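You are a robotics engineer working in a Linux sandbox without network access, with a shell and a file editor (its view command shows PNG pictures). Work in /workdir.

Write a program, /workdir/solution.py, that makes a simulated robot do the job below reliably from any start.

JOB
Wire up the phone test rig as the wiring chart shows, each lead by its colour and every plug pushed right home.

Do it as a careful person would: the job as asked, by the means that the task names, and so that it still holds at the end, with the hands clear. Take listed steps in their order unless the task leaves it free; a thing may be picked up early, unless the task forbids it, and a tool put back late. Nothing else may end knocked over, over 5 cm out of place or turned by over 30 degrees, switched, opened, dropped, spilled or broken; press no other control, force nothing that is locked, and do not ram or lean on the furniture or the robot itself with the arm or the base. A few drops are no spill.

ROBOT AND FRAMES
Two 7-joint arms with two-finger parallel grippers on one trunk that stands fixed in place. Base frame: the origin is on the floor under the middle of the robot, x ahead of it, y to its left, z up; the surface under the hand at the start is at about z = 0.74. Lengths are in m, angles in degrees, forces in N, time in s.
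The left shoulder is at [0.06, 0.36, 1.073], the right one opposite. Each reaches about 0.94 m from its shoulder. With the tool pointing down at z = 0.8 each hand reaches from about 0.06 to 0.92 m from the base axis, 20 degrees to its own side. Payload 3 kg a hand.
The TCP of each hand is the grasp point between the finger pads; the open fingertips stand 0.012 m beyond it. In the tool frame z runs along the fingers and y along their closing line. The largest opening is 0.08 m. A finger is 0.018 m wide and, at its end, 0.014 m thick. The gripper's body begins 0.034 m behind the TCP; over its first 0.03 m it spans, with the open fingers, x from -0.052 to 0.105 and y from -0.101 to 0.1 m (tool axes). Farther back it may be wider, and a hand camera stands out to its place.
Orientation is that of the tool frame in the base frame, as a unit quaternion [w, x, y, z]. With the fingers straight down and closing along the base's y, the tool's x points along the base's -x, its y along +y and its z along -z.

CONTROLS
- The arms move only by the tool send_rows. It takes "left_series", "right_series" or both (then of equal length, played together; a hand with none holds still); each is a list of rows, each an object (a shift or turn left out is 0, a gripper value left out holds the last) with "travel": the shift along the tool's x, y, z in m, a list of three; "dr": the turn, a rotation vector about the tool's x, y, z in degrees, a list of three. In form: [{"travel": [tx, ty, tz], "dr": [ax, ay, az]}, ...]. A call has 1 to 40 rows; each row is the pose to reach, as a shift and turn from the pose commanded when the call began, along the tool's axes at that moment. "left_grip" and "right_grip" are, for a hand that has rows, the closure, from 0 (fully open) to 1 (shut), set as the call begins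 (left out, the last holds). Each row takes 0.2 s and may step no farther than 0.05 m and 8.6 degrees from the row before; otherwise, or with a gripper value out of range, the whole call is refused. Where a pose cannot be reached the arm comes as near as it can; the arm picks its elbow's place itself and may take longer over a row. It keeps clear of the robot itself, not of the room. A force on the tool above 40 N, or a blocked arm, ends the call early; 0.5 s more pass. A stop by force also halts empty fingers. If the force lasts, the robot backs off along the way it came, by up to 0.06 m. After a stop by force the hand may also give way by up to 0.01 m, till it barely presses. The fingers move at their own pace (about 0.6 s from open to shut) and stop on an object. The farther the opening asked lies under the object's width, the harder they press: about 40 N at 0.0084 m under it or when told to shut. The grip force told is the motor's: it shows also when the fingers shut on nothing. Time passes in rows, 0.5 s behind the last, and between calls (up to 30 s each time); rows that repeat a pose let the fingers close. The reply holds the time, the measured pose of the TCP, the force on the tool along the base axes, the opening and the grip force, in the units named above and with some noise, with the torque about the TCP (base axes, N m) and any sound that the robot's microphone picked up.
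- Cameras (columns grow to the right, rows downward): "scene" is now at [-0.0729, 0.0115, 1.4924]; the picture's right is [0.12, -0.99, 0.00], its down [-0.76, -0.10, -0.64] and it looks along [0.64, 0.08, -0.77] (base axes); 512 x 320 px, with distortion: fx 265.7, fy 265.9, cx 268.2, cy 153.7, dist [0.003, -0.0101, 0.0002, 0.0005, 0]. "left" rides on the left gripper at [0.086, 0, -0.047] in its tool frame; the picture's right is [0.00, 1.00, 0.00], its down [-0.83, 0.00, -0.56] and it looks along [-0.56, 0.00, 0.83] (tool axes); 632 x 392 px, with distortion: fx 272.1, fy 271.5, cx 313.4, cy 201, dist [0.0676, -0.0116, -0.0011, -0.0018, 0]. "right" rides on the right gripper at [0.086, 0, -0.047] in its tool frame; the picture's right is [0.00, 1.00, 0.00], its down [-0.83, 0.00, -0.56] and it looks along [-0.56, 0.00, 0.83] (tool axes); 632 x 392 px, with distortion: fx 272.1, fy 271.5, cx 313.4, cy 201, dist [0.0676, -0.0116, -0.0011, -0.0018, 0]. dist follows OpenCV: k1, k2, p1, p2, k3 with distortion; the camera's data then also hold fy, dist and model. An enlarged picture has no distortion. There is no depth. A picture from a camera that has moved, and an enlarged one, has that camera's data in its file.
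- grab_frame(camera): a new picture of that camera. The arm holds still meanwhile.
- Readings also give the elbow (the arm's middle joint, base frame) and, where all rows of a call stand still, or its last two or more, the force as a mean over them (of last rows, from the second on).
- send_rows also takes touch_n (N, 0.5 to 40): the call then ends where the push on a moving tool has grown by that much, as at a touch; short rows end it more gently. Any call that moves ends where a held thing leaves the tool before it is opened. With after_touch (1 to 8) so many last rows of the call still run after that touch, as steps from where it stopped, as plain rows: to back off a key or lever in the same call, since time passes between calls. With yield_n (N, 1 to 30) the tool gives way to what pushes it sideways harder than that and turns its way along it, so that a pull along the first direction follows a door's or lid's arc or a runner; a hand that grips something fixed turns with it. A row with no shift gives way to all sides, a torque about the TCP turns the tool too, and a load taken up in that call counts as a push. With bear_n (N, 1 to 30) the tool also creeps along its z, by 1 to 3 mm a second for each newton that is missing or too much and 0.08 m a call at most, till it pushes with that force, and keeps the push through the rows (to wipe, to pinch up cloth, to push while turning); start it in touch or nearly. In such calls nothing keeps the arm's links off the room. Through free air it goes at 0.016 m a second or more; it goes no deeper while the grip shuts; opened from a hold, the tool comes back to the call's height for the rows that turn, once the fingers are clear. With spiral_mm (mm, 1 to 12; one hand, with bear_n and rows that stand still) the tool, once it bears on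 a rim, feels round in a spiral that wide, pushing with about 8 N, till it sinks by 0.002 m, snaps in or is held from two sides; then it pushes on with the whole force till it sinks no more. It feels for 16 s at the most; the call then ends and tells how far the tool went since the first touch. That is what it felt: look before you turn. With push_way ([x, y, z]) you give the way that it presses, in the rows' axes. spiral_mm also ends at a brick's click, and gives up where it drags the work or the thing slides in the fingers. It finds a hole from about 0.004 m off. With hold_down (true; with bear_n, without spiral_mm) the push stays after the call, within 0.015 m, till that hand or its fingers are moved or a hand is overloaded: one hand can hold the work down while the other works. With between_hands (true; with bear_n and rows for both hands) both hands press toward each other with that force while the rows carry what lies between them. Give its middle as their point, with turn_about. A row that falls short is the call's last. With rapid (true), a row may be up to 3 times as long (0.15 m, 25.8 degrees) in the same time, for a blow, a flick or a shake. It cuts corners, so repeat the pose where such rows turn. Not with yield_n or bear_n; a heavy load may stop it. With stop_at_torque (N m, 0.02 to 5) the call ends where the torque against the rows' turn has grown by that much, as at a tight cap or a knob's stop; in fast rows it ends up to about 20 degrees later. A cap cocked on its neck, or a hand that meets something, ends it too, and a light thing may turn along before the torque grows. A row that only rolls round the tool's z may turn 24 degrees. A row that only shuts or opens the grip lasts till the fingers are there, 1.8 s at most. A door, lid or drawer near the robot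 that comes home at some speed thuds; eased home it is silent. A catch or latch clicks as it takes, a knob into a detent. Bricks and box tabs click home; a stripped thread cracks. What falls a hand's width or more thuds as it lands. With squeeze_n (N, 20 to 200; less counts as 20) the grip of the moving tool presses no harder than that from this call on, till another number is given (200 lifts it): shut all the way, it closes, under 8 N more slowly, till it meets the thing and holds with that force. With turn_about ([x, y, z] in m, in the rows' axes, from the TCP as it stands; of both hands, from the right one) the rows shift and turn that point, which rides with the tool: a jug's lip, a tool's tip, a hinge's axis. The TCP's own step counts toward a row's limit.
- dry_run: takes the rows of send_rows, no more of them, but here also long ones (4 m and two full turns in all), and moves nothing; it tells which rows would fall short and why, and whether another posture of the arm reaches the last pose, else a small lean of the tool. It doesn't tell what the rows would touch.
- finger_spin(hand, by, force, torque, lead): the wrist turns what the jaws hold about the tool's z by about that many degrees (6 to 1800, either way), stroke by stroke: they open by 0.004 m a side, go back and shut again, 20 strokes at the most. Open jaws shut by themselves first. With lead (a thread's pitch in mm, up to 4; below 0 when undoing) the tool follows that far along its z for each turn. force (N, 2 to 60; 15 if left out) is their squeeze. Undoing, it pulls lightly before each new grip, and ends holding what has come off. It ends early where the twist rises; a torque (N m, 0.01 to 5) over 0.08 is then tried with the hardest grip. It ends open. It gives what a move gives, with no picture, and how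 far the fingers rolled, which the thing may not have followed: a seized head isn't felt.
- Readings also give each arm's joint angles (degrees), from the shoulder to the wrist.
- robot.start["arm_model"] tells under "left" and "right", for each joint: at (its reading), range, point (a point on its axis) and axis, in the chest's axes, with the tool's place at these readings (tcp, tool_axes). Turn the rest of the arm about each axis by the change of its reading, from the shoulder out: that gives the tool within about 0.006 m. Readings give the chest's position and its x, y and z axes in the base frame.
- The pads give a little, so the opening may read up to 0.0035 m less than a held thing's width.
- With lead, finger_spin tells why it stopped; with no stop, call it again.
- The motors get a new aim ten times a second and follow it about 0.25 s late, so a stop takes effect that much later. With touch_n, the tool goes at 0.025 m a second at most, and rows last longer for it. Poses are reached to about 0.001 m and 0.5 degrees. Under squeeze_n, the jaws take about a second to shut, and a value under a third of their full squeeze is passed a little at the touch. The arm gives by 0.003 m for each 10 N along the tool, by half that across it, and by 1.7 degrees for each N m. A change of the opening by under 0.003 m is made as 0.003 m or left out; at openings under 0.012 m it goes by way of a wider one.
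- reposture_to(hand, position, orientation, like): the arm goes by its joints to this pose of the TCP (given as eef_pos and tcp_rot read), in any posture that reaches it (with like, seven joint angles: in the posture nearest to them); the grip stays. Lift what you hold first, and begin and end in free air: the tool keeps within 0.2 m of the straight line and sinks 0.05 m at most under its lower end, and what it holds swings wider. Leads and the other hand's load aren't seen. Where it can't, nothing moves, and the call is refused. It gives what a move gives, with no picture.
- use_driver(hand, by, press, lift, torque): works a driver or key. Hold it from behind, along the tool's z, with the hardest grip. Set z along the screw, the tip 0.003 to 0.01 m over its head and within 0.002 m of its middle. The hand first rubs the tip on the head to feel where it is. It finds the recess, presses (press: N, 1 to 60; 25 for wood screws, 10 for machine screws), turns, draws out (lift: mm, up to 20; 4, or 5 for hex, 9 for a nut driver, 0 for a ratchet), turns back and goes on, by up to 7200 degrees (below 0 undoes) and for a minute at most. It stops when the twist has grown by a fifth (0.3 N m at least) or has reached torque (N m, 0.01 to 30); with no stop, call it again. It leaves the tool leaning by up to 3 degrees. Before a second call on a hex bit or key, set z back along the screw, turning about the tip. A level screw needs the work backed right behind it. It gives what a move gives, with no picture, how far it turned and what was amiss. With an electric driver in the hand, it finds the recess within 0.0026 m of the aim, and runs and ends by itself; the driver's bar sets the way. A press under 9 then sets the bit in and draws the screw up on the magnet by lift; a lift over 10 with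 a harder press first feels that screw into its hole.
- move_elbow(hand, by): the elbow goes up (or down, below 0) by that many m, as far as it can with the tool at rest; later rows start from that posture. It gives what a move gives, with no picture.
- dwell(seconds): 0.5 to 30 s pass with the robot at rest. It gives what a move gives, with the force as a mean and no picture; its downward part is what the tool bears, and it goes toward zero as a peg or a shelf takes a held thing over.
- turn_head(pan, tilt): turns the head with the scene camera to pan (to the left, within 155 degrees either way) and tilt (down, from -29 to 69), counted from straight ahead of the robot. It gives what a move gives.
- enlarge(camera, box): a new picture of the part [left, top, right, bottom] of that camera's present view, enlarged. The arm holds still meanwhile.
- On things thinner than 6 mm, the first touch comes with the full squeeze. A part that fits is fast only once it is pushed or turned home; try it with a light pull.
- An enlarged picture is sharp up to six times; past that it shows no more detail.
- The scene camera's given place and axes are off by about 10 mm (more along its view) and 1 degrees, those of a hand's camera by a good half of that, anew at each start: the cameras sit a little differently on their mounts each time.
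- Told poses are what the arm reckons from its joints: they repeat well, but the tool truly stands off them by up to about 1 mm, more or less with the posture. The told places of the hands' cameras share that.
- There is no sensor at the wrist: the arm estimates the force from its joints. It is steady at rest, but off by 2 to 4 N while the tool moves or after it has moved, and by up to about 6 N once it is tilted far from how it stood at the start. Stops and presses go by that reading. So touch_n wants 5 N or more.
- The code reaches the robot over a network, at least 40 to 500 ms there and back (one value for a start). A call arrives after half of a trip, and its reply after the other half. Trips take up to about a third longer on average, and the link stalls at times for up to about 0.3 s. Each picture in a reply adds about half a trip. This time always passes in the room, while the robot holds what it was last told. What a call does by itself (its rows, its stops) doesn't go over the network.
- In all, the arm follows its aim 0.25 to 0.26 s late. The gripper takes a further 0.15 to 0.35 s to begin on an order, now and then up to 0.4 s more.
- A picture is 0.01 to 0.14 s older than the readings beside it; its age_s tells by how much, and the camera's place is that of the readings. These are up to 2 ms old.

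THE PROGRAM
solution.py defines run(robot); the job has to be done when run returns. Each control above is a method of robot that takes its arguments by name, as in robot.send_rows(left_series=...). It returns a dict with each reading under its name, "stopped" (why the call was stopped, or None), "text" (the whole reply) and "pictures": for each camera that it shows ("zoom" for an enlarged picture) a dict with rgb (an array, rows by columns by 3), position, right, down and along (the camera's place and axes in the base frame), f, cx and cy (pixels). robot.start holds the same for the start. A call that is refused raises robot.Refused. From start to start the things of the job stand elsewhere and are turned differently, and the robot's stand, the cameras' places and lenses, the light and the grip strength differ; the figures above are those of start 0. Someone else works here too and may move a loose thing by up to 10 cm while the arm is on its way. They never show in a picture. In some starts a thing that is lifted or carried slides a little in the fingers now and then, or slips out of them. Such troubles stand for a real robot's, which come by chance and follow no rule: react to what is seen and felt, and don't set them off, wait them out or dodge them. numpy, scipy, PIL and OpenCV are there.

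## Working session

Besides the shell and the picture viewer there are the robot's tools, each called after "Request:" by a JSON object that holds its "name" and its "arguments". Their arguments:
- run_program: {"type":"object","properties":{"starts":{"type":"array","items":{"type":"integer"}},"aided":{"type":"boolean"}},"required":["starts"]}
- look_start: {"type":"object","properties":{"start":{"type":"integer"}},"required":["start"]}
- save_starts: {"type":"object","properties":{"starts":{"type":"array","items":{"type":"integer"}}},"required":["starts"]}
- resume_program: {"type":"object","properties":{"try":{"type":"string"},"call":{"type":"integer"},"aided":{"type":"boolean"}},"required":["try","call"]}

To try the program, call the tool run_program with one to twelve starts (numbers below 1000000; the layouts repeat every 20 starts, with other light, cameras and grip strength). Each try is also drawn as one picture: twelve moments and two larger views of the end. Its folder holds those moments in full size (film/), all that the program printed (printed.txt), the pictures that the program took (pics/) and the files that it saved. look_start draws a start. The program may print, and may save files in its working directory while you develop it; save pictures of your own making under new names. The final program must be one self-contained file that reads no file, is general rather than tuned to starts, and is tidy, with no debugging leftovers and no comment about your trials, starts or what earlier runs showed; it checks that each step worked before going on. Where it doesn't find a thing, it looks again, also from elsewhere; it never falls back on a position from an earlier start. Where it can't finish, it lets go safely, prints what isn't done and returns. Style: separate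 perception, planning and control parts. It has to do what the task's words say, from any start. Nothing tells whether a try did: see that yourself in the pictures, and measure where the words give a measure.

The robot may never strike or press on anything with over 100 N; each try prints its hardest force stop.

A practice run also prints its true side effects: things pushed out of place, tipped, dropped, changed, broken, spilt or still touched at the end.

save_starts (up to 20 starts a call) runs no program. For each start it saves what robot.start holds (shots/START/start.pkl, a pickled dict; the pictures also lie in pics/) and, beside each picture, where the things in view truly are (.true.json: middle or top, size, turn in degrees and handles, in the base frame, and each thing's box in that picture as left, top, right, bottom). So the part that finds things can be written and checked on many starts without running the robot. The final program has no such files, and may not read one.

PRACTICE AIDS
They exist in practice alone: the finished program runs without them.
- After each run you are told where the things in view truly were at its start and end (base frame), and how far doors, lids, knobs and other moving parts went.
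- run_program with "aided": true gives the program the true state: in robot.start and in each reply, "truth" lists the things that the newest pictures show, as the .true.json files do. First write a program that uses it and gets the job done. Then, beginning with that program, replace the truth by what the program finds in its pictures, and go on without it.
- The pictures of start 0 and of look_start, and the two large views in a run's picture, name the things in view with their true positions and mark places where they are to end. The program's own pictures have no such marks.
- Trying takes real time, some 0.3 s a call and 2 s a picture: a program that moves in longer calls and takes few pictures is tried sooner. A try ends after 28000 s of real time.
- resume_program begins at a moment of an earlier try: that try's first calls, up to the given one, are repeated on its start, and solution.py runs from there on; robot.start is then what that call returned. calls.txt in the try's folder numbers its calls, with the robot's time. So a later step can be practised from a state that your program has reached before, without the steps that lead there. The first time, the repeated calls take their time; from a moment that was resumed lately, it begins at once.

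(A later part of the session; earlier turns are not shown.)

```bash
cd /workdir && ls && ls src && wc -l src/* solution.py && cmp solution.py tmp/solution_v14_final.py && echo same && cat mk.sh && ls runs | tail -15 && df -h . | tail -1
```

```text
S.py
__pycache__
an.py
body1.py
dev.py
devlib.py
devwrap.py
e6.py
e7.py
ed.py
exp1.py
exp2.py
exp3.py
exp4.py
exp5.py
exp6.py
fin.py
force.py
hv.py
kin.py
lay.py
lg.sh
mk.sh
mkres.py
mkres2.py
mont.py
p2.py
pics
ps.py
pv.py
res.py
runs
shots
show.py
sock.py
solution.py
src
start0
sv.py
t1.py
t10.py
t11.py
t12.py
t13.py
t14.py
t15.py
t16.py
t17.py
t18.py
t19.py
t2.py
t20.py
t21.py
t22.py
t23.py
t24.py
t25.py
t26.py
t27.py
t28.py
t29.py
t3.py
t30.py
t31.py
t32.py
t33.py
t34.py
t35.py
t36.py
t37.py
t38.py
t39.py
t4.py
t40.py
t41.py
t42.py
t43.py
t44.py
t45.py
t46.py
t47.py
t48.py
t49.py
t5.py
t50.py
t51.py
t52.py
t53.py
t54.py
t55.py
t56.py
t57.py
t58.py
t59.py
t6.py
t60.py
t61.py
t62.py
t63.py
t64.py
t65.py
t7.py
t8.py
t9.py
tidy.py
tmp
00_head.py
10_geometry.py
20_rig.py
25_chart.py
30_leads.py
35_posture.py
40_plan.py
50_control.py
    73 src/00_head.py
   131 src/10_geometry.py
   138 src/20_rig.py
    61 src/25_chart.py
   387 src/30_leads.py
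    74 src/35_posture.py
   455 src/40_plan.py
   668 src/50_control.py
  1911 solution.py
  3898 total
same
#!/bin/bash
# dev build: ./mk.sh [extra.py] ; final build: ./mk.sh final
cd /workdir
if [ "$1" = final ]; then cat src/*.py | grep -v '^ *DEBUG(' > solution.py; else cat src/*.py $1 devwrap.py > solution.py; fi
python3 -m py_compile solution.py && wc -l solution.py
040_start18
040_start30
040_start44
040_start7
040_start70
041_start100
041_start101
041_start102
041_start103
041_start104
041_start105
041_start106
041_start107
041_start108
041_start109
/dev/vda        252G   11G   71G  14% /
```

```bash
cd /workdir && cat t34.py && cat p2.py && diff -r src tmp/src_v14 | head -400
```

```text
# final close-ups of the yellow USB plug and the two green plugs, from the pictures of final-build runs
import sys, glob, json, cv2, numpy as np
rows=[]
for run in sys.argv[1:]:
    zs=sorted(glob.glob(run+'/pics/*_zoom.json'), key=lambda f:int(f.split('/')[-1].split('_')[0]))[-12:]
    ys=[json.load(open(z))['position'][1] for z in zs]
    right=zs[:6] if ys[0]<ys[6] else zs[6:]
    ims=[]
    for n,k in ((1,7),(3,9),(4,10)):
        im=cv2.imread(right[n][:-4]+'png'); h,w=im.shape[:2]
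        im=cv2.resize(np.ascontiguousarray(im[:,w//2-h//3:w//2+h//3]),(150,225),interpolation=cv2.INTER_AREA); cv2.putText(im,f'{run.split("start")[-1]}:{k}',(3,218),0,0.5,(0,255,255),1); ims.append(im)
    rows.append(np.hstack(ims))
while len(rows)%3: rows.append(0*rows[0])
cv2.imwrite('tmp/b.png',np.vstack([np.hstack(rows[i:i+3]) for i in range(0,len(rows),3)]))
import sys,re
# very short: one token per step
for run in sys.argv[2:]:
    out=[];n=0
    for l in open(f'runs/{run}/out.txt'):
        m=re.search(r'^(\d+)s c(\d+) p(\d+) +(\S+)',l)
        if not m:
            if 'Error' in l: out.append(l.strip())
            continue
        if m[4]=='STEP':
            n+=1
            if n>int(sys.argv[1]): break
            k=re.search(r'k=(\d+)',l)[1]; g=[float(x) for x in re.findall(r'\((-?[\d.]+)\)',l)]
            e=re.search(r'entry=\[(.*?)\]',l); e=f'~{1000*sum(float(x)**2 for x in e[1].split())**.5:.0f}' if e else ''
            if 'shift=None' in l: out.append(f' {k}{e}'+(f'(c{g[5]:.0f},p{m[3]})' if g and g[5]>=40 else ''))
            else: out.append(f' S{k}{e}(p{m[3]},r{g[2]*1000:.0f},c{g[5]:.0f})')
        elif m[4]=='MISHAP':
            w=l.split('what=')[1]; out.append('!'+next((b for a,b in(('stopped','stop'),('short','reach'),("can't be",'NOSTEP'),('close on','grip'),('badly','bad'),('slipped','slip'),('longer','gone'),('holds','HOLD'),("wasn't",'lost'),('find','miss')) if a in w),'?')+f'[{m[3]}]')
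        elif m[4]=='hooked' and out[-1]!='^': out.append('^')
        elif m[4]=='>>' and 'pop' in l: out.append('POP')
        elif m[4]=='>>' and 'its limit' in l: out.append('LIMIT')
        elif m[4]=='finished': out.append(f' | {m[1]}s')
    print(run[4:],''.join(out))
diff -r src/30_leads.py tmp/src_v14/30_leads.py
120a121
>         boot = plug.front - (SHAPES[plug.kind].length + BOOT_LENGTH) * heading(plug.yaw)
125c126
<         path, yaw, sure = [self._at_height(boot_of(plug), self.HEIGHT)], plug.yaw + 180, 1
---
>         path, yaw, sure = [self._at_height(boot, self.HEIGHT)], plug.yaw + 180, 1
138,140c139,141
<     def plugged_cable(self, plug):
<         """Points along the cable of a plug that is in its socket, through the air and on along the table."""
<         path = self.trace_cable(plug, 0.6 * CABLE_LENGTH)
---
>     def hanging_cable(self, plug):
>         """Points in the air along the cable of a plug that is in its socket."""
>         path = self.trace_cable(plug)
143c144
<         return self._at_height(path, np.maximum(plug.front[2] - CABLE_DROOP * TRACE_STEP * np.arange(len(path)), self.HEIGHT))
---
>         return self._at_height(path, plug.front[2] - CABLE_DROOP * TRACE_STEP * np.arange(len(path)))
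195,199d195
< 
< 
< def boot_of(plug):
<     """Where the cable leaves the plug."""
<     return plug.front - (SHAPES[plug.kind].length + BOOT_LENGTH) * heading(plug.yaw)
diff -r src/40_plan.py tmp/src_v14/40_plan.py
15,53d14
< class LeadModel:
<     """A loose lead as a chain of links that springs back to a hairpin and rubs on the table.
< 
<     Its points, from one plug's boot to the other plug's front, are complex numbers x + iy.
<     """
< 
<     LINK, COUNT, STIFFNESS = 0.0175, 22, 2.3
< 
<     def __init__(self, plug, mate):
<         self.plug, self.along = plug, self.LINK * np.arange(self.COUNT)
<         bend = np.exp(-((self.along - CABLE_LENGTH / 2) / 0.06) ** 2)
<         side = np.sign(np.cross(boot_of(mate) - boot_of(plug), heading(plug.yaw) + heading(mate.yaw))[2])
<         self.bends = side * np.radians(260) * bend / bend.sum()
<         self.angles = np.radians(plug.yaw + 180) + np.cumsum(self.bends)
<         behind_mate = mate.front - self.along[::-1, None] * heading(mate.yaw)
<         self.points = self._relax(plug, behind_mate @ [1, 1j, 0], 20.0 * (self.along >= self.along[-3]), 8)
< 
<     def _relax(self, plug, former, friction, rounds):
<         """Where the points come to rest with the plug there, while friction holds them to their former places."""
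<         bending = np.eye(self.COUNT) - np.eye(self.COUNT, k=-1)
<         springs = self.STIFFNESS * bending.T * np.r_[2, np.ones(self.COUNT - 2), 10]
<         boot = boot_of(plug) @ [1, 1j, 0]
<         for _ in range(rounds):
<             links = self.LINK * np.exp(1j * self.angles)
<             slips, moves = boot + np.cumsum(links) - former, np.tri(self.COUNT) * 1j * links
<             drags = moves.conj().T * friction / np.maximum(abs(slips), 0.0015)
<             strains = np.diff(self.angles, prepend=np.radians(plug.yaw + 180)) - self.bends
<             self.angles -= np.linalg.solve((drags @ moves).real + springs @ bending, (drags @ slips).real + springs @ strains)
<         return boot + np.cumsum(self.LINK * np.exp(1j * self.angles))
< 
<     def carry_to(self, place):
<         """How the lead lies, seen from above, once the plug has been lifted to the socket at this place."""
<         friction = np.r_[np.minimum(self.along[:-2] / 0.3, 1) ** 2, 5, 5]
<         for left in np.linspace(1, 0, 9)[1:]:
<             plug = self.plug._replace(front=place + left * (self.plug.front - place), yaw=left * self.plug.yaw)
<             self.points = self._relax(plug, self.points, friction, 4)
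<         return np.vstack([boot_of(plug)[:2], np.c_[self.points.real, self.points.imag]])
< 
< 
72,82c33
< def upset(place, plug, mate, mate_side, cable):
<     """What it costs to carry one end of a lead across the other, which twists it, or to move that far or to the rig."""
<     leg, moved = cable[:9], mate._replace(front=np.r_[cable[-1], TABLE_Z], yaw=yaw_of(cable[-1] - cable[-3]))
<     beside = mate_side * (moved.front[1] - leg[abs(leg[:, 0] - moved.front[0]).argmin(), 1])
<     crowding = max(hindrance(leg, moved) + overhang(place, mate), np.clip(1 - beside / 0.03, 0, 2))
<     drag = np.linalg.norm(leg[0] - mate.front[:2]) - 0.15
<     shove, room = place[0] - plug.front[0] - 0.05, place[0] - mate.front[0] - 0.015
<     return crowding + 3 * max(drag, shove * (shove > room), np.linalg.norm(moved.front - mate.front))
< 
< 
< def order_costs(sockets, mates, loose, plugged, cables, hand, too_early):
---
> def order_costs(sockets, mates, loose, plugged, hand, too_early):
85,86c36
<     `cables` are those that were seen to come from a socket. `too_early` tells for each socket what it costs to serve
<     it before each other one.
---
>     `too_early` tells for each socket what it costs to serve it before each other one.
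93,94c43
<         arch, both_loose = curve(boot, boot - bow, mate_boot - bow, mate_boot), k in loose and mate in loose
<         cable = LeadModel(loose[k], loose[mate]).carry_to(sockets[k]) if both_loose else cables.get(k, arch)
---
>         arch = curve(boot, boot - bow, mate_boot - bow, mate_boot)
97,100c46,57
<             by_leg[k, n] = hindrance(cable, other) + overhang(sockets[k], other)
<         if both_loose:
<             by_leg[k, mate] = upset(sockets[k], loose[k], loose[mate], np.sign(k - mate), cable)
<     DEBUG("matrices", leg=by_leg, arch=by_arch)
---
>         if k not in loose:
>             continue
>         leg = curve(boot, boot - 0.07 * EX, loose[k].front - 0.175 * heading(loose[k].yaw))
>         for n, other in loose.items():
>             by_leg[k, n] = hindrance(leg, other) + overhang(sockets[k], other)
>         if mate in loose:
>             # One end must neither be carried across the other, which twists the lead, nor move it far or to the rig.
>             middle = middle_of(loose[mate])
>             beside = np.sign(mate - k) * (leg[abs(leg[:, 0] - middle[0]).argmin(), 1] - middle[1])
>             drag = np.linalg.norm((boot - loose[mate].front)[:2]) - 0.15
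>             shove, room = sockets[k, 0] - loose[k].front[0] - 0.05, sockets[k, 0] - loose[mate].front[0] - 0.015
>             by_leg[k, mate] = max(by_leg[k, mate], np.clip(1 - beside / 0.03, 0, 2)) + 3 * max(drag, shove * (shove > room), 0)
104,106c61
<     hindered = (done & ~done[:, mates]) @ by_leg + (done & done[:, mates]) @ by_arch
<     jostled = 0.2 * ~done[:, mates] * (~done @ by_leg.T)
<     costs = np.where(done, np.inf, hindered + jostled + ~done @ too_early.T)
---
>     costs = np.where(done, np.inf, (done & ~done[:, mates]) @ by_leg + (done & done[:, mates]) @ by_arch + ~done @ too_early.T)
262,264c217,218
<         # Where the cable of each plugged lead runs, and where those that are plugged in at both ends.
<         *bands, self.loops = np.zeros((len(COLOURS) + 1, *table.seen.shape), np.float32)
<         self.bands = dict(zip(COLOURS, bands))
---
>         # Where the cables of plugged leads run, and where those that are plugged in at both ends.
>         self.cables, self.loops = np.zeros((2, *table.seen.shape), np.float32)
266c220
<             cable = table.plugged_cable(plug)
---
>             cable = table.hanging_cable(plug)
269,270c223,224
<             band = table.behind(cable, 0.007)
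<             self.bands[plug.colour][band] = 1
---
>             band = table.behind(table.trace_cable(plug, 0.6 * CABLE_LENGTH), 0.007)
>             self.cables[band] = 1
283,284c237
<         A plugged lead's cable counts threefold between the fingers, as it can't come along. But for that, black close
<         to what is grasped is taken for its shadow.
---
>         Close to what is grasped, black is taken for its shadow unless a plugged lead's cable runs there.
286a240,241
>         cables = self._patch(self.cables, *oblong)
>         aside = abs(np.arange(cables.shape[1]) - cables.shape[1] // 2) * 0.001 - (opening - 0.009) / 2
288,291c243,244
<             cells, fixed = self._patch(layer, *oblong), self._patch(self.bands[colour], *oblong)
<             aside = abs(np.arange(cells.shape[1]) - cells.shape[1] // 2) * 0.001 - (opening - 0.009) / 2
<             cells &= aside > 0.004 if colour == own else (aside > 0.007) | fixed | (colour != "black")
<             areas[colour] = cells.sum() + 2 * (cells & fixed & (aside < 0.004)).sum()
---
>             counts = aside > 0.004 if colour == own else (aside > 0.007) | cables | (colour != "black")
>             areas[colour] = (self._patch(layer, *oblong) & counts).sum()
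diff -r src/50_control.py tmp/src_v14/50_control.py
373c373
<         self.loose, self.cables, self.protruding, self.bulky = {}, {}, {}, {side: [] for side in self.arms}
---
>         self.loose, self.protruding, self.bulky = {}, {}, {side: [] for side in self.arms}
547,548d546
<         for k in self.in_sockets() & set(self.sockets_of(arm)):
<             self.cables[k] = table.plugged_cable(self.plug_of(arm, k))[:, :2]
579c577
<         costs = order_costs(arm.sockets, self.mates, self.loose, self.plugged, self.cables, arm.side, self.too_early)
---
>         costs = order_costs(arm.sockets, self.mates, self.loose, self.plugged, arm.side, self.too_early)
```

```bash
cd /workdir && python3 t34.py runs/041_start100 runs/041_start101 runs/041_start102 runs/041_start103 runs/041_start105 runs/041_start106 runs/041_start107 runs/041_start108 runs/041_start109
```

```text
(no output)
```

View /workdir/tmp/b.png

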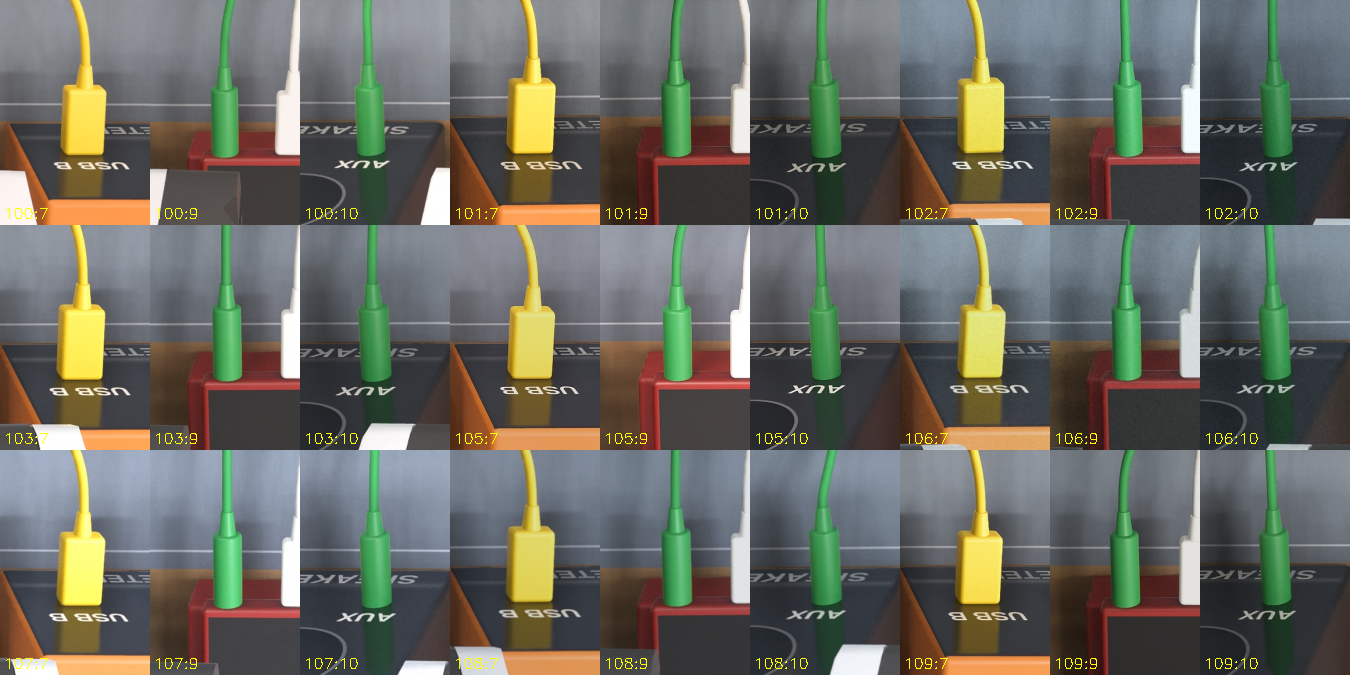

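```bash
cd /workdir && cat src/00_head.py src/40_plan.py
```

```text
"""Wires up the phone test rig as its wiring chart shows.

The program reads the chart, calibrates each hand's camera on the rig's sockets, and then plugs in one
end of a lead after the other: find it, take it, measure it in the fingers, aim it, push it home.
"""
from collections import namedtuple

import cv2
import numpy as np
from scipy import ndimage
from scipy.optimize import least_squares, linear_sum_assignment
from scipy.spatial.transform import Rotation

# ======================================================================
# The shapes of the things
# ======================================================================

TABLE_Z = 0.74
SOCKET_HEIGHT = 0.0355
METER_HEIGHT = 0.078

# The sockets from left to right, as on the chart; the offset is along the row from the meter's middle.
Socket = namedtuple("Socket", "name kind offset hand")
SOCKETS = [
    Socket("blue phone", "phone", 0.2982, "left"),
    Socket("supply USB", "usb", 0.2176, "left"),
    Socket("supply OUT+", "banana", 0.1658, "left"),
    Socket("supply OUT-", "banana", 0.124, "left"),
    Socket("meter IN+", "banana", 0.0603, "left"),
    Socket("meter IN-", "banana", 0.0223, "left"),
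    Socket("meter USB A", "usb", -0.020, "right"),
    Socket("meter USB B", "usb", -0.060, "right"),
    Socket("red phone", "phone", -0.1488, "right"),
    Socket("red phone jack", "audio", -0.1756, "right"),
    Socket("speaker AUX", "audio", -0.2405, "right"),
    Socket("speaker DC", "power", -0.2825, "right"),
]

# The lines drawn round a socket: (radius,) or (half width, half height).
SOCKET_OUTLINES = {
    "phone": [(0.0053, 0.0023)],
    "usb": [(0.0072, 0.00335)],
    "banana": [(0.0029,), (0.008,)],
    "audio": [(0.0025,)],
    "power": [(0.0035,)],
}

# The devices: right side and left side from the meter's middle, and height.
DEVICES = [(0.256, 0.338, 0.046), (0.098, 0.245, 0.099), (-0.085, 0.080, 0.080),
           (-0.190, -0.107, 0.045), (-0.304, -0.215, 0.106)]

# A plug's body, and the length of the metal tip before it. A plug's place is the middle of its body's front.
Shape = namedtuple("Shape", "length width height tip")
SHAPES = {
    "phone": Shape(0.0258, 0.0129, 0.008, 0.0067),
    "usb": Shape(0.0277, 0.0159, 0.009, 0.0092),
    "banana": Shape(0.030, 0.0108, 0.0108, 0.015),
    "audio": Shape(0.028, 0.0108, 0.0108, 0.014),
    "power": Shape(0.027, 0.0108, 0.0108, 0.0095),
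}
BOOT_LENGTH = 0.009
CABLE_WIDTH, CABLE_LENGTH = 0.004, 0.35

# How far the body of a round plug sinks into its socket's face when it is home.
SUNK = {"banana": 0.0007, "audio": 0.0002, "power": 0.0003}

# The slope at which a cable comes down from its socket.
CABLE_DROOP = 0.2

# The leads' colours as log(red / green), log(blue / green); white and black have no tint.
TINTS = {"blue": (-0.34, 0.40), "red": (1.0, -0.08), "yellow": (0.2, -1.2), "green": (-0.7, -0.62)}
COLOURS = [*TINTS, "white", "black"]
MAT_TINT = (-0.03, 0.05)


# ======================================================================
# Planning: the order of the plugs
# ======================================================================

def curve(*handles):
    """Points of the Bézier curve with these handles, seen from above."""
    part, points = np.linspace(0, 1, 40)[:, None], [np.asarray(handle)[None, :2] for handle in handles]
    while len(points) > 1:
        points = [a + part * (b - a) for a, b in zip(points, points[1:])]
    return points[0]


class LeadModel:
    """A loose lead as a chain of links that springs back to a hairpin and rubs on the table.

    Its points, from one plug's boot to the other plug's front, are complex numbers x + iy.
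    """

    LINK, COUNT, STIFFNESS = 0.0175, 22, 2.3

    def __init__(self, plug, mate):
        self.plug, self.along = plug, self.LINK * np.arange(self.COUNT)
        bend = np.exp(-((self.along - CABLE_LENGTH / 2) / 0.06) ** 2)
        side = np.sign(np.cross(boot_of(mate) - boot_of(plug), heading(plug.yaw) + heading(mate.yaw))[2])
        self.bends = side * np.radians(260) * bend / bend.sum()
        self.angles = np.radians(plug.yaw + 180) + np.cumsum(self.bends)
        behind_mate = mate.front - self.along[::-1, None] * heading(mate.yaw)
        self.points = self._relax(plug, behind_mate @ [1, 1j, 0], 20.0 * (self.along >= self.along[-3]), 8)

    def _relax(self, plug, former, friction, rounds):
        """Where the points come to rest with the plug there, while friction holds them to their former places."""
        bending = np.eye(self.COUNT) - np.eye(self.COUNT, k=-1)
        springs = self.STIFFNESS * bending.T * np.r_[2, np.ones(self.COUNT - 2), 10]
        boot = boot_of(plug) @ [1, 1j, 0]
        for _ in range(rounds):
            links = self.LINK * np.exp(1j * self.angles)
            slips, moves = boot + np.cumsum(links) - former, np.tri(self.COUNT) * 1j * links
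            drags = moves.conj().T * friction / np.maximum(abs(slips), 0.0015)
            strains = np.diff(self.angles, prepend=np.radians(plug.yaw + 180)) - self.bends
            self.angles -= np.linalg.solve((drags @ moves).real + springs @ bending, (drags @ slips).real + springs @ strains)
        return boot + np.cumsum(self.LINK * np.exp(1j * self.angles))

    def carry_to(self, place):
        """How the lead lies, seen from above, once the plug has been lifted to the socket at this place."""
        friction = np.r_[np.minimum(self.along[:-2] / 0.3, 1) ** 2, 5, 5]
        for left in np.linspace(1, 0, 9)[1:]:
            plug = self.plug._replace(front=place + left * (self.plug.front - place), yaw=left * self.plug.yaw)
            self.points = self._relax(plug, self.points, friction, 4)
        return np.vstack([boot_of(plug)[:2], np.c_[self.points.real, self.points.imag]])


def hindrance(cable, plug):
    """From 0 to 1, how much a cable along these points is in the way of taking the plug.

    Near the sockets, where it starts, it hangs high enough to be swept aside.
    """
    def distance(ahead):
        return np.linalg.norm(cable - (plug.front + ahead * heading(plug.yaw))[:2], axis=1).min()

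    nearness = max(0.0, 1 - distance(-0.017) / 0.032, 1 - distance(0.005) / 0.015)
    return nearness * np.interp(cable[0, 0] - plug.front[0], (0.04, 0.08), (0.5, 1.0))


def overhang(place, plug):
    """How much a plug in the socket at this place is in the way of taking one that lies close to the rig."""
    before, beside, _ = abs(middle_of(plug) - place)
    return 1.5 * max(1 - beside / 0.12, 0.0) * (before < 0.04)


def upset(place, plug, mate, mate_side, cable):
    """What it costs to carry one end of a lead across the other, which twists it, or to move that far or to the rig."""
    leg, moved = cable[:9], mate._replace(front=np.r_[cable[-1], TABLE_Z], yaw=yaw_of(cable[-1] - cable[-3]))
    beside = mate_side * (moved.front[1] - leg[abs(leg[:, 0] - moved.front[0]).argmin(), 1])
    crowding = max(hindrance(leg, moved) + overhang(place, mate), np.clip(1 - beside / 0.03, 0, 2))
    drag = np.linalg.norm(leg[0] - mate.front[:2]) - 0.15
    shove, room = place[0] - plug.front[0] - 0.05, place[0] - mate.front[0] - 0.015
    return crowding + 3 * max(drag, shove * (shove > room), np.linalg.norm(moved.front - mate.front))


def order_costs(sockets, mates, loose, plugged, cables, hand, too_early):
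    """For each socket, how much cables will hinder the rest of the job if its plug is the next one.

    `cables` are those that were seen to come from a socket. `too_early` tells for each socket what it costs to serve
    it before each other one.
    """
    count = len(sockets)
    by_leg, by_arch = np.zeros((2, count, count))
    for k, mate in enumerate(mates):
        boot, mate_boot = sockets[[k, mate]] - 0.037 * EX
        bow = (0.235 - 0.4 * abs(boot[1] - mate_boot[1])) * EX
        arch, both_loose = curve(boot, boot - bow, mate_boot - bow, mate_boot), k in loose and mate in loose
        cable = LeadModel(loose[k], loose[mate]).carry_to(sockets[k]) if both_loose else cables.get(k, arch)
        for n, other in loose.items():
            by_arch[k, n] = hindrance(arch, other) / 2 + overhang(sockets[k], other)
            by_leg[k, n] = hindrance(cable, other) + overhang(sockets[k], other)
        if both_loose:
            by_leg[k, mate] = upset(sockets[k], loose[k], loose[mate], np.sign(k - mate), cable)
    DEBUG("matrices", leg=by_leg, arch=by_arch)

    bits = 1 << np.arange(count)
    done = (np.arange(1 << count)[:, None] & bits) > 0
    hindered = (done & ~done[:, mates]) @ by_leg + (done & done[:, mates]) @ by_arch
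    jostled = 0.2 * ~done[:, mates] * (~done @ by_leg.T)
    costs = np.where(done, np.inf, hindered + jostled + ~done @ too_early.T)
    hands = np.array([socket.hand == hand for socket in SOCKETS], int)
    change = 0.12 * (hands != np.arange(2)[:, None])
    rest, now = np.zeros((1 << count, 2)), sum(1 << k for k in plugged)
    for state in range((1 << count) - 2, now, -1):
        rest[state] = (costs[state] + rest[state | bits, hands] + change).min(1)
    return costs[now] + rest[now | bits, hands] + change[1]


# ======================================================================
# Planning: grasps and paths
# ======================================================================

CARRY_Z = TABLE_Z + 0.068
FREE_Z = TABLE_Z + 0.22
HOVER = 0.045
NEAREST_X = 0.42
CAMERA_PLACE = np.array([0.086, 0.0, -0.047])
CAMERA_AXES = np.array([[0, 1, 0], [-0.828, 0, -0.5607], [-0.5607, 0, 0.828]]).T

# The gripper without its fingers: its body, the block on its front, and the camera.
HAND_POINTS = np.vstack([
    box_points((-0.018, -0.102, -0.034), (0.018, 0.102, -0.045), 0.009),
    box_points((-0.022, -0.102, -0.045), (0.022, 0.102, -0.105), 0.015),
    box_points((-0.052, -0.020, -0.043), (-0.027, 0.020, -0.081), 0.01),
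    [(x, y, -0.043) for x in np.arange(-0.052, -0.027, 0.002) for y in (-0.02, 0.0, 0.02)],
    [(x, y, z) for x, z in ((0.096, -0.049), (0.108, -0.069), (0.075, -0.060)) for y in (-0.013, 0.0, 0.013)],
])

# Ways to hold a plug: the tool's lean, and how far behind the plug's front it is.
HOLDS = ((16, 0.018), (20, 0.020), (24, 0.021), (28, 0.024))
SECOND_HOLDS = ((18, 0.018), (28, 0.021), (35, 0.0225))

# Ways to hold a cable: the tool's lean, and its turn against the cable. Close to the rig the tool has to lean far.
CABLE_HOLDS = ((0, 0), (12, 0), (12, 20), (12, -20), (12, 35), (12, -35), (0, 55), (0, -55), (0, 180))
STEEP_CABLE_HOLDS = tuple((30, twist) for twist in range(-60, 61, 15))

# A plug meets its socket's catch about this far from home.
CATCH = 0.0047

# Cables above this height can be swept aside by fingers that pass over the plugs on the table.
SWEPT_Z = TABLE_Z + 0.016

# What counts against a grasp: each mm² of other leads under the fingers, that the plug is only moved aside,
# that the like has been tried, and that a hanging cable can't be swept out of the way.
CLUTTER_COST, SHIFT_COST, RETRY_COST, SNAG_COST = 2, 50, 45, 200

# `reach` is how far the plug's front lies from the tool; `width` is that of what is grasped.
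# Where cables hang in the way, the shut fingers come down aside by `entry` and sweep in from there.
# The lead is lifted off along `draw`; `blockers` are the colours of the leads that lie under the fingers.
Grasp = namedtuple("Grasp", "pose yaw lean reach width opening entry draw blockers cost")

# A grasp, the posture to set out from, and the way along which the lead is moved aside unless it is plugged in.
# A plug that doesn't get into its socket is laid down at `spot`.
Step = namedtuple("Step", "grasp posture way spot")


def camera_pose(place, rotation):
    """The tool's pose that puts its camera at `place`."""
    return Pose(place - rotation @ CAMERA_PLACE, rotation)


def looking_at(point, rotation, distance):
    return camera_pose(point - distance * rotation @ CAMERA_AXES[:, 2], rotation)


def at_height(pose, height):
    return pose.shifted((height - pose.position[2]) * EZ)


def lowest_height(lean):
    """The tool's height at which its fingertips touch the table."""
    return TABLE_Z + 0.0112 * heading(lean)[0] + 0.009 * abs(heading(lean)[1])


def hold_for(kind, lean, reach, height):
    return Hold(attitude(0, lean).T @ [reach, 0, TABLE_Z + SHAPES[kind].height / 2 - height], lean)


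def seated_pose(place, hold):
    """The tool's pose with the held plug right home."""
    rotation = attitude(0, hold.lean)
    return Pose(place - rotation @ hold.front, rotation)


class Obstacles:
    """Upright boxes that the gripper has to keep off, each as its lowest and its highest corner."""

    def __init__(self, boxes):
        self.boxes = list(boxes)
        self.low, self.high = np.array(self.boxes).transpose(1, 0, 2)

    def clearance(self, pose, opening):
        fingers = [box_points(*box, 0.009) for box in finger_boxes(opening)]
        points = pose.place(np.vstack([HAND_POINTS, *fingers]))[:, None]
        outside = np.maximum(self.low - points, points - self.high)
        return (np.linalg.norm(np.maximum(outside, 0), axis=-1) + np.minimum(outside.max(-1), 0)).min()

    def route(self, start, goal, opening, lowest=0.0):
        """Poses that lead to the goal, no lower than `lowest` in between, and over what is in the way."""
        least = min(0.012, self.clearance(start, opening), self.clearance(goal, opening)) - 0.001
        for rise in np.arange(0, 0.16, 0.02):
            height = max(lowest, min(start.position[2], goal.position[2])) + rise
            ends = [at_height(pose, max(height, pose.position[2])) for pose in (start, goal)]
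            if all(self.clearance(pose, opening) > least for pose in ends[0].path_to(ends[1:], 0.01, 4.0)):
                break
        return [*(end for end, pose in zip(ends, (start, goal)) if end.position[2] > pose.position[2] + 0.001), goal]

    def lets_push(self, place, hold, kind, short=0.0):
        """Whether the hand stays clear of the rig with the held plug home, or that much short of it."""
        place = np.array([self.low[0, 0] - short, place[1], TABLE_Z + SOCKET_HEIGHT])
        return self.clearance(seated_pose(place, hold), SHAPES[kind].width) > 0.0024

    def second_hold(self, place, kind):
        """How to grip a plug that already sticks in its socket."""
        holds = [Hold(attitude(0, lean).T @ [reach, 0, -0.0085], lean) for lean, reach in SECOND_HOLDS]
        return next((hold for hold in holds if self.lets_push(place, hold, kind)), holds[-1])


def device_boxes(sockets):
    face, middle = sockets[:, 0].mean(), sockets[:, 1].mean() - np.mean([socket.offset for socket in SOCKETS])
    return [((face, middle + right, 0), (face + 0.25, middle + left, TABLE_Z + height)) for right, left, height in DEVICES]


def plugged_box(place, kind, margin=0.0):
    shape = SHAPES[kind]
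    half = np.array([0, shape.width / 2 + margin, shape.height / 2 + margin])
    return place - half - (shape.length + BOOT_LENGTH + margin) * EX, place + half


def standing_box(low, high, top):
    return (low[0], low[1], 0), (high[0], high[1], top)


def printer_boxes(low, high):
    """Round a label printer whose dark side shows between these corners, and round the label that overhangs its front."""
    inner, outer = low[1] - 0.003, max(high[1], low[1] + 0.13)
    return [standing_box((low[0] - 0.003, inner), (low[0] + 0.12, outer), TABLE_Z + 0.085),
            standing_box((low[0] - 0.042, inner + 0.018), (low[0], outer), TABLE_Z + 0.085)]


def lifting(grasp):
    """The poses by which a lead is lifted off the table, and drawn out from under other cables."""
    return [grasp.pose.shifted(0.006 * EZ), grasp.pose.shifted(0.014 * EZ + grasp.draw)]


class Planner:
    """Plans what one hand does next, from its map of the table. A second map, if there is one, shows heights."""

    # Where the fingers may come down beside a grasp, the nearest first.
    ENTRIES = np.vstack([np.zeros(3), *(far * heading(np.arange(0, 360, 15.0)) for far in np.arange(0.004, 0.05, 0.004))])

    def __init__(self, table, devices, obstacles, posture_for, plugged, tried, second=None):
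        self.table, self.second, self.devices, self.obstacles = table, second, devices, obstacles
        self.posture_for, self.tried, self.anchored = posture_for, tried, {plug.colour for plug in plugged}
        self.hanging, self.lying = np.zeros((0, 3)), dict(table.shares)
        # Where the cable of each plugged lead runs, and where those that are plugged in at both ends.
        *bands, self.loops = np.zeros((len(COLOURS) + 1, *table.seen.shape), np.float32)
        self.bands = dict(zip(COLOURS, bands))
        for plug in plugged:
            cable = table.plugged_cable(plug)
            self.hanging = np.vstack([self.hanging, cable[cable[:, 2] > SWEPT_Z]])
            self.lying[plug.colour] = self.lying[plug.colour] * ~table.behind(cable[cable[:, 2] > SWEPT_Z], 0.009)
            band = table.behind(cable, 0.007)
            self.bands[plug.colour][band] = 1
            if sum(other.colour == plug.colour for other in plugged) == 2:
                self.loops[band] = 1

    def _patch(self, layer, middle, yaw, half_length, half_width):
        """Which square millimetres of an oblong on the table show a colour."""
        rows, columns = round(half_length * 1000), round(half_width * 1000)
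        points = grid(middle, 0.001 * heading(yaw), 0.001 * heading(yaw + 90), rows, columns)
        return self.table.read(layer, points) > 0.6

    def _clutter(self, middle, yaw, opening, own):
        """For each colour, how much of cables and other plugs, in mm², lies where the fingers come down and close.

        A plugged lead's cable counts threefold between the fingers, as it can't come along. But for that, black close
        to what is grasped is taken for its shadow.
        """
        oblong, areas = (middle, yaw, 0.009, opening / 2 + 0.013), {}
        for colour, layer in self.lying.items():
            cells, fixed = self._patch(layer, *oblong), self._patch(self.bands[colour], *oblong)
            aside = abs(np.arange(cells.shape[1]) - cells.shape[1] // 2) * 0.001 - (opening - 0.009) / 2
            cells &= aside > 0.004 if colour == own else (aside > 0.007) | fixed | (colour != "black")
            areas[colour] = cells.sum() + 2 * (cells & fixed & (aside < 0.004)).sum()
        return areas

    def _snags(self, middles, yaw, lean, opening):
        """Whether fingers that come down at these places meet a hanging cable, or get it between them."""
        offsets = (self.hanging - np.asarray(middles)[..., None, :] * [1, 1, 0] - TABLE_Z * EZ) @ turn(np.radians(yaw) * EZ)
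        ahead, aside, height = np.moveaxis(offsets, -1, 0)
        rearmost = -0.014 - height * np.tan(np.radians(lean))
        return ((abs(aside) < opening / 2 + 0.0185) & (ahead < 0.014) & (ahead > rearmost)).any(-1)

    def _entry(self, point, pose, yaw, lean):
        """The nearest place beside a grasp where the shut fingers can come down between the hanging cables, or None."""
        for entry in self.ENTRIES[~self._snags(point + self.ENTRIES, yaw, lean, 0.0)][:30]:
            if all(self.obstacles.clearance(pose.shifted(part * entry + 0.011 * EZ), 0.0) > 0.005 for part in (1.0, 0.5)):
                return entry
        return None

    def _is_pinned(self, plug):
        """Whether the cable of a plugged lead crosses the plug's front or tip."""
        shape = SHAPES[plug.kind]
        middle = plug.front + (shape.tip / 2 - 0.003) * heading(plug.yaw)
        aside = (shape.width / 2 + 0.005) * heading(plug.yaw + 90)
        strips = [(middle + way * aside, plug.yaw, shape.tip / 2 + 0.008, 0.002) for way in (1, -1)]
        return any(all(self._patch(self.table.shares[colour], *strip).sum() > 5 for strip in strips)
                   for colour in self.anchored)

    def _grasp(self, plug, point, along, twist, lean, reach, width, height, cost):
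        """The grasp with the fingertips at a point of the lead that runs `along` there, or None where it isn't free.

        The hand may come turned against the lead, which then turns along as the fingers close.
        """
        yaw, skew = wrap(along + twist), wrap(2 * twist) / 2
        opening = (width + 0.016 * abs(heading(skew)[1])) / heading(skew)[0] + 0.009
        ahead = 0.01 * heading(lean)[1]
        pose = Pose(np.r_[(point - ahead * heading(yaw))[:2], height], attitude(yaw, lean))
        if self.obstacles.clearance(pose, opening) < 0.005:
            return None
        entry, snags = None, self._snags(point, yaw, lean, opening)
        if snags:
            entry = self._entry(point, pose, yaw, lean)
            cost += SNAG_COST if entry is None else 5 + 400 * np.linalg.norm(entry)
        draw = -(0.026 if snags or not plug.score or self._is_pinned(plug) else 0.008) * heading(along + skew)
        clutter = self._clutter(point, yaw, opening, plug.colour)
        blockers = {colour for colour, area in clutter.items() if area > 20}
        cost += CLUTTER_COST * max(clutter.values()) + 0.8 * abs(skew) + 0.15 * max(abs(yaw) - 45, 0)
        cost += 500 * max(NEAREST_X - pose.position[0], 0)
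        return Grasp(pose, yaw, lean, reach + ahead * np.sign(heading(twist)[0]), width, opening, entry, draw, blockers, cost)

    def _body_grasps(self, plug, holds, twists):
        grasps = []
        for lean, reach in holds:
            back = reach - 0.01 * heading(lean)[1]
            cost = 0.3 * abs(lean) + 4000 * max(0.01 - back, 0)
            grasps += [self._grasp(plug, plug.front - back * heading(plug.yaw), plug.yaw, twist, lean, back,
                                   SHAPES[plug.kind].width, lowest_height(lean) + 0.0012, cost) for twist in twists]
        return [grasp for grasp in grasps if grasp and plug.score]

    def _cable_grasps(self, plug, cable, holds):
        grasps = []
        for n in range(2, len(cable) - 2, 2):
            along, reach = yaw_of(cable[n - 2] - cable[n + 2]), SHAPES[plug.kind].length + BOOT_LENGTH + TRACE_STEP * n
            raised = max(cable[n, 2] - TABLE_Z - 0.008, 0.0005)
            grasps += [self._grasp(plug, cable[n], along, twist, lean, reach, CABLE_WIDTH,
                                   lowest_height(lean) + raised, 22 + 4 * n + 0.3 * lean) for lean, twist in holds]
        return [grasp for grasp in grasps if grasp]

    def _direct_grasps(self, plug, place):
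        """Grasps with which the plug can be pushed home at `place`."""
        holds = [(lean, reach) for lean, reach in HOLDS
                 if self.devices.lets_push(place, hold_for(plug.kind, lean, reach, lowest_height(lean) + 0.0012), plug.kind)]
        return self._body_grasps(plug, holds or HOLDS[-1:], (0, 10, -10, 20, -20))

    def blockers(self, plug, place):
        """The colours of the leads that are in the way of the best grasp for plugging the plug in."""
        grasps = self._direct_grasps(plug, place)
        return min(grasps, key=lambda grasp: grasp.cost).blockers if grasps else set()

    def _step(self, grasp, goals, way, spot):
        posture = self.posture_for([grasp.pose.shifted(2 * HOVER * EZ), grasp.pose, *lifting(grasp), *goals])
        return None if posture is None else Step(grasp, posture, way, spot)

    def _plug_step(self, grasp, plug, place, way_aside):
        height = grasp.pose.position[2]
        seat = seated_pose(place, hold_for(plug.kind, grasp.lean, grasp.reach, height))
        goals = [at_height(grasp.pose, CARRY_Z), seat.shifted(-0.03 * EX), seat, seat.shifted(0.07 * EZ)]
        return self._step(grasp, goals, None, at_height(way_aside[-1], height) if way_aside else grasp.pose)

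    def _free_room(self, plug):
        """For each cell of the map, how far the nearest thing is, but for this end of a lead."""
        body = plug.front - np.arange(-0.012, 0.04, 0.004)[:, None] * heading(plug.yaw)
        busy = self.table.busy & ~self.table.behind(np.vstack([body, self.table.trace_cable(plug)]), 0.02)
        return ndimage.distance_transform_edt(~busy & self.table.seen) * self.table.STEP

    def _crosses_loop(self, start, ends):
        """Whether the straight ways to these ends cross a lead that is plugged in at both ends, and so can't give way."""
        return self.table.read(self.loops, start + np.linspace(0, 1, 41)[:, None, None] * (ends - start)).max(0) > 0.5

    def _way_aside(self, grasp, plug, place, free, mate, mate_side):
        """The poses by which this grasp lays the plug down in a free spot near its socket, or None.

        Held far down its cable, the plug can only be pulled, and then points to where it came from.
        A hand that holds it from the front and leans far can't turn it round, and only moves it.
        """
        facing = 0 if grasp.draw @ heading(grasp.yaw) < 0 else 180
        by_cable, trails = grasp.width == CABLE_WIDTH, grasp.reach > 0.065
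        spots = grid(np.r_[place[0] - 0.125, plug.front[1:]], 0.01 * EX, 0.01 * EY, 8, 18).reshape(-1, 3)
        moves, yaws = np.linalg.norm(spots - plug.front, axis=1), trails * yaw_of((plug.front - spots).T)
        if facing and grasp.lean > 20:
            yaws = np.full(len(spots), wrap(grasp.yaw + facing))
        ends = spots - grasp.reach * heading(yaws)
        room = np.min([self.table.read(free, spots - 0.018 * heading(yaws)), self.table.read(free, ends) + 0.005,
                       2 * self.table.read(free, spots + 0.005 * heading(yaws))], 0)
        cost = 0.5 * (moves + np.linalg.norm(spots - place, axis=1)) - 10 * np.minimum(room, 0.03)
        cost += 0.2 * self._snags(ends, 0, grasp.lean, grasp.width) + 10 * np.maximum(NEAREST_X - ends[:, 0], 0)
        cost += 0.01 * np.maximum(abs(yaws) - 40, 0) + trails * (moves < 0.04)
        cost += 0.35 * self._crosses_loop(grasp.pose.position, ends)
        if mate is not None:
            cost += 0.1 * (mate_side * (mate.front[1] - spots[:, 1]) < 0.02)
            anchored = plug.colour in self.anchored
            cost += 10 * np.maximum(np.linalg.norm(spots - mate.front, axis=1) - (0.25 if anchored else 0.2), 0)
            if anchored:
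                cost += 100 * np.maximum(np.linalg.norm(ends - mate.front, axis=1) + grasp.reach - CABLE_LENGTH - 0.04, 0)
        height = grasp.pose.position[2] + 0.028 if by_cable else CARRY_Z - 0.012
        for n in np.argsort(cost)[:300]:
            end = Pose(np.r_[ends[n, :2], lowest_height(grasp.lean) + 0.003], attitude(yaws[n] + facing, grasp.lean))
            turning = at_height(end, height).shifted(0.02 * by_cable * heading(yaws[n]))
            again = Pose(np.r_[(spots[n] - 0.02 * heading(yaws[n]))[:2], TABLE_Z + 0.015], attitude(yaws[n], 20))
            if all(self.obstacles.clearance(pose, 0.03) > 0.01 for pose in (again, end, turning)):
                return [*self.obstacles.route(lifting(grasp)[-1], turning, grasp.width, height), end]
        return None

    def next_step(self, plug, place, mate, mate_side):
        """The cheapest way to plug the plug in at `place`, or to move it to where it lies handier, or None.

        `mate` is the lead's other plug, if it is known; its socket lies to the left for a `mate_side` of 1.
        A plug that hangs on other cables is taken by its own cable.
        """
        cable = self.table.loose_cable(plug, self.second)
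        DEBUG("heights", z=self.second and np.rint(1000 * (cable[::3, 2] - TABLE_Z)).astype(int).tolist())
        if len(cable) > 6 and cable[:4, 2].min() > SWEPT_Z:
            plug = plug._replace(score=0.0)
        shifts = self._cable_grasps(plug, cable, CABLE_HOLDS)
        shifts += self._body_grasps(plug, ((0, 0.017), (12, 0.021)), (0, 15, -15, 30, -30))
        shifts += self._body_grasps(plug, ((0, 0.015),), (45, -45, 60, -60, 180))
        if abs(plug.yaw) > 90:
            shifts += self._body_grasps(plug, ((0, 0.014), (12, 0.014), (24, 0.016)), (180, 165, -165, 150, -150, 135, -135))
        if middle_of(plug)[0] > place[0] - 0.04:
            twists = [way + twist for way in (0, 180) for twist in range(-60, 61, 15)]
            shifts += self._body_grasps(plug, ((28, 0.026), (28, 0.012), (28, 0.004)), twists)
            shifts += self._cable_grasps(plug, cable[:13], STEEP_CABLE_HOLDS)
        options = [(grasp, False) for grasp in self._direct_grasps(plug, place)] + [(grasp, True) for grasp in shifts]

        def cost(option):
            grasp, shifted = option
            alike = sum(np.linalg.norm(step.grasp.pose.position - grasp.pose.position) < 0.011
                        for step in self.tried if (step.way is not None) == shifted)
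            return grasp.cost + SHIFT_COST * shifted + RETRY_COST * alike

        free = self._free_room(plug)
        for grasp, shifted in sorted(options, key=cost)[:60]:
            way = self._way_aside(grasp, plug, place, free, mate, mate_side)
            step = way and self._step(grasp, way, way, None) if shifted else self._plug_step(grasp, plug, place, way)
            if step:
                return step
        return None
```

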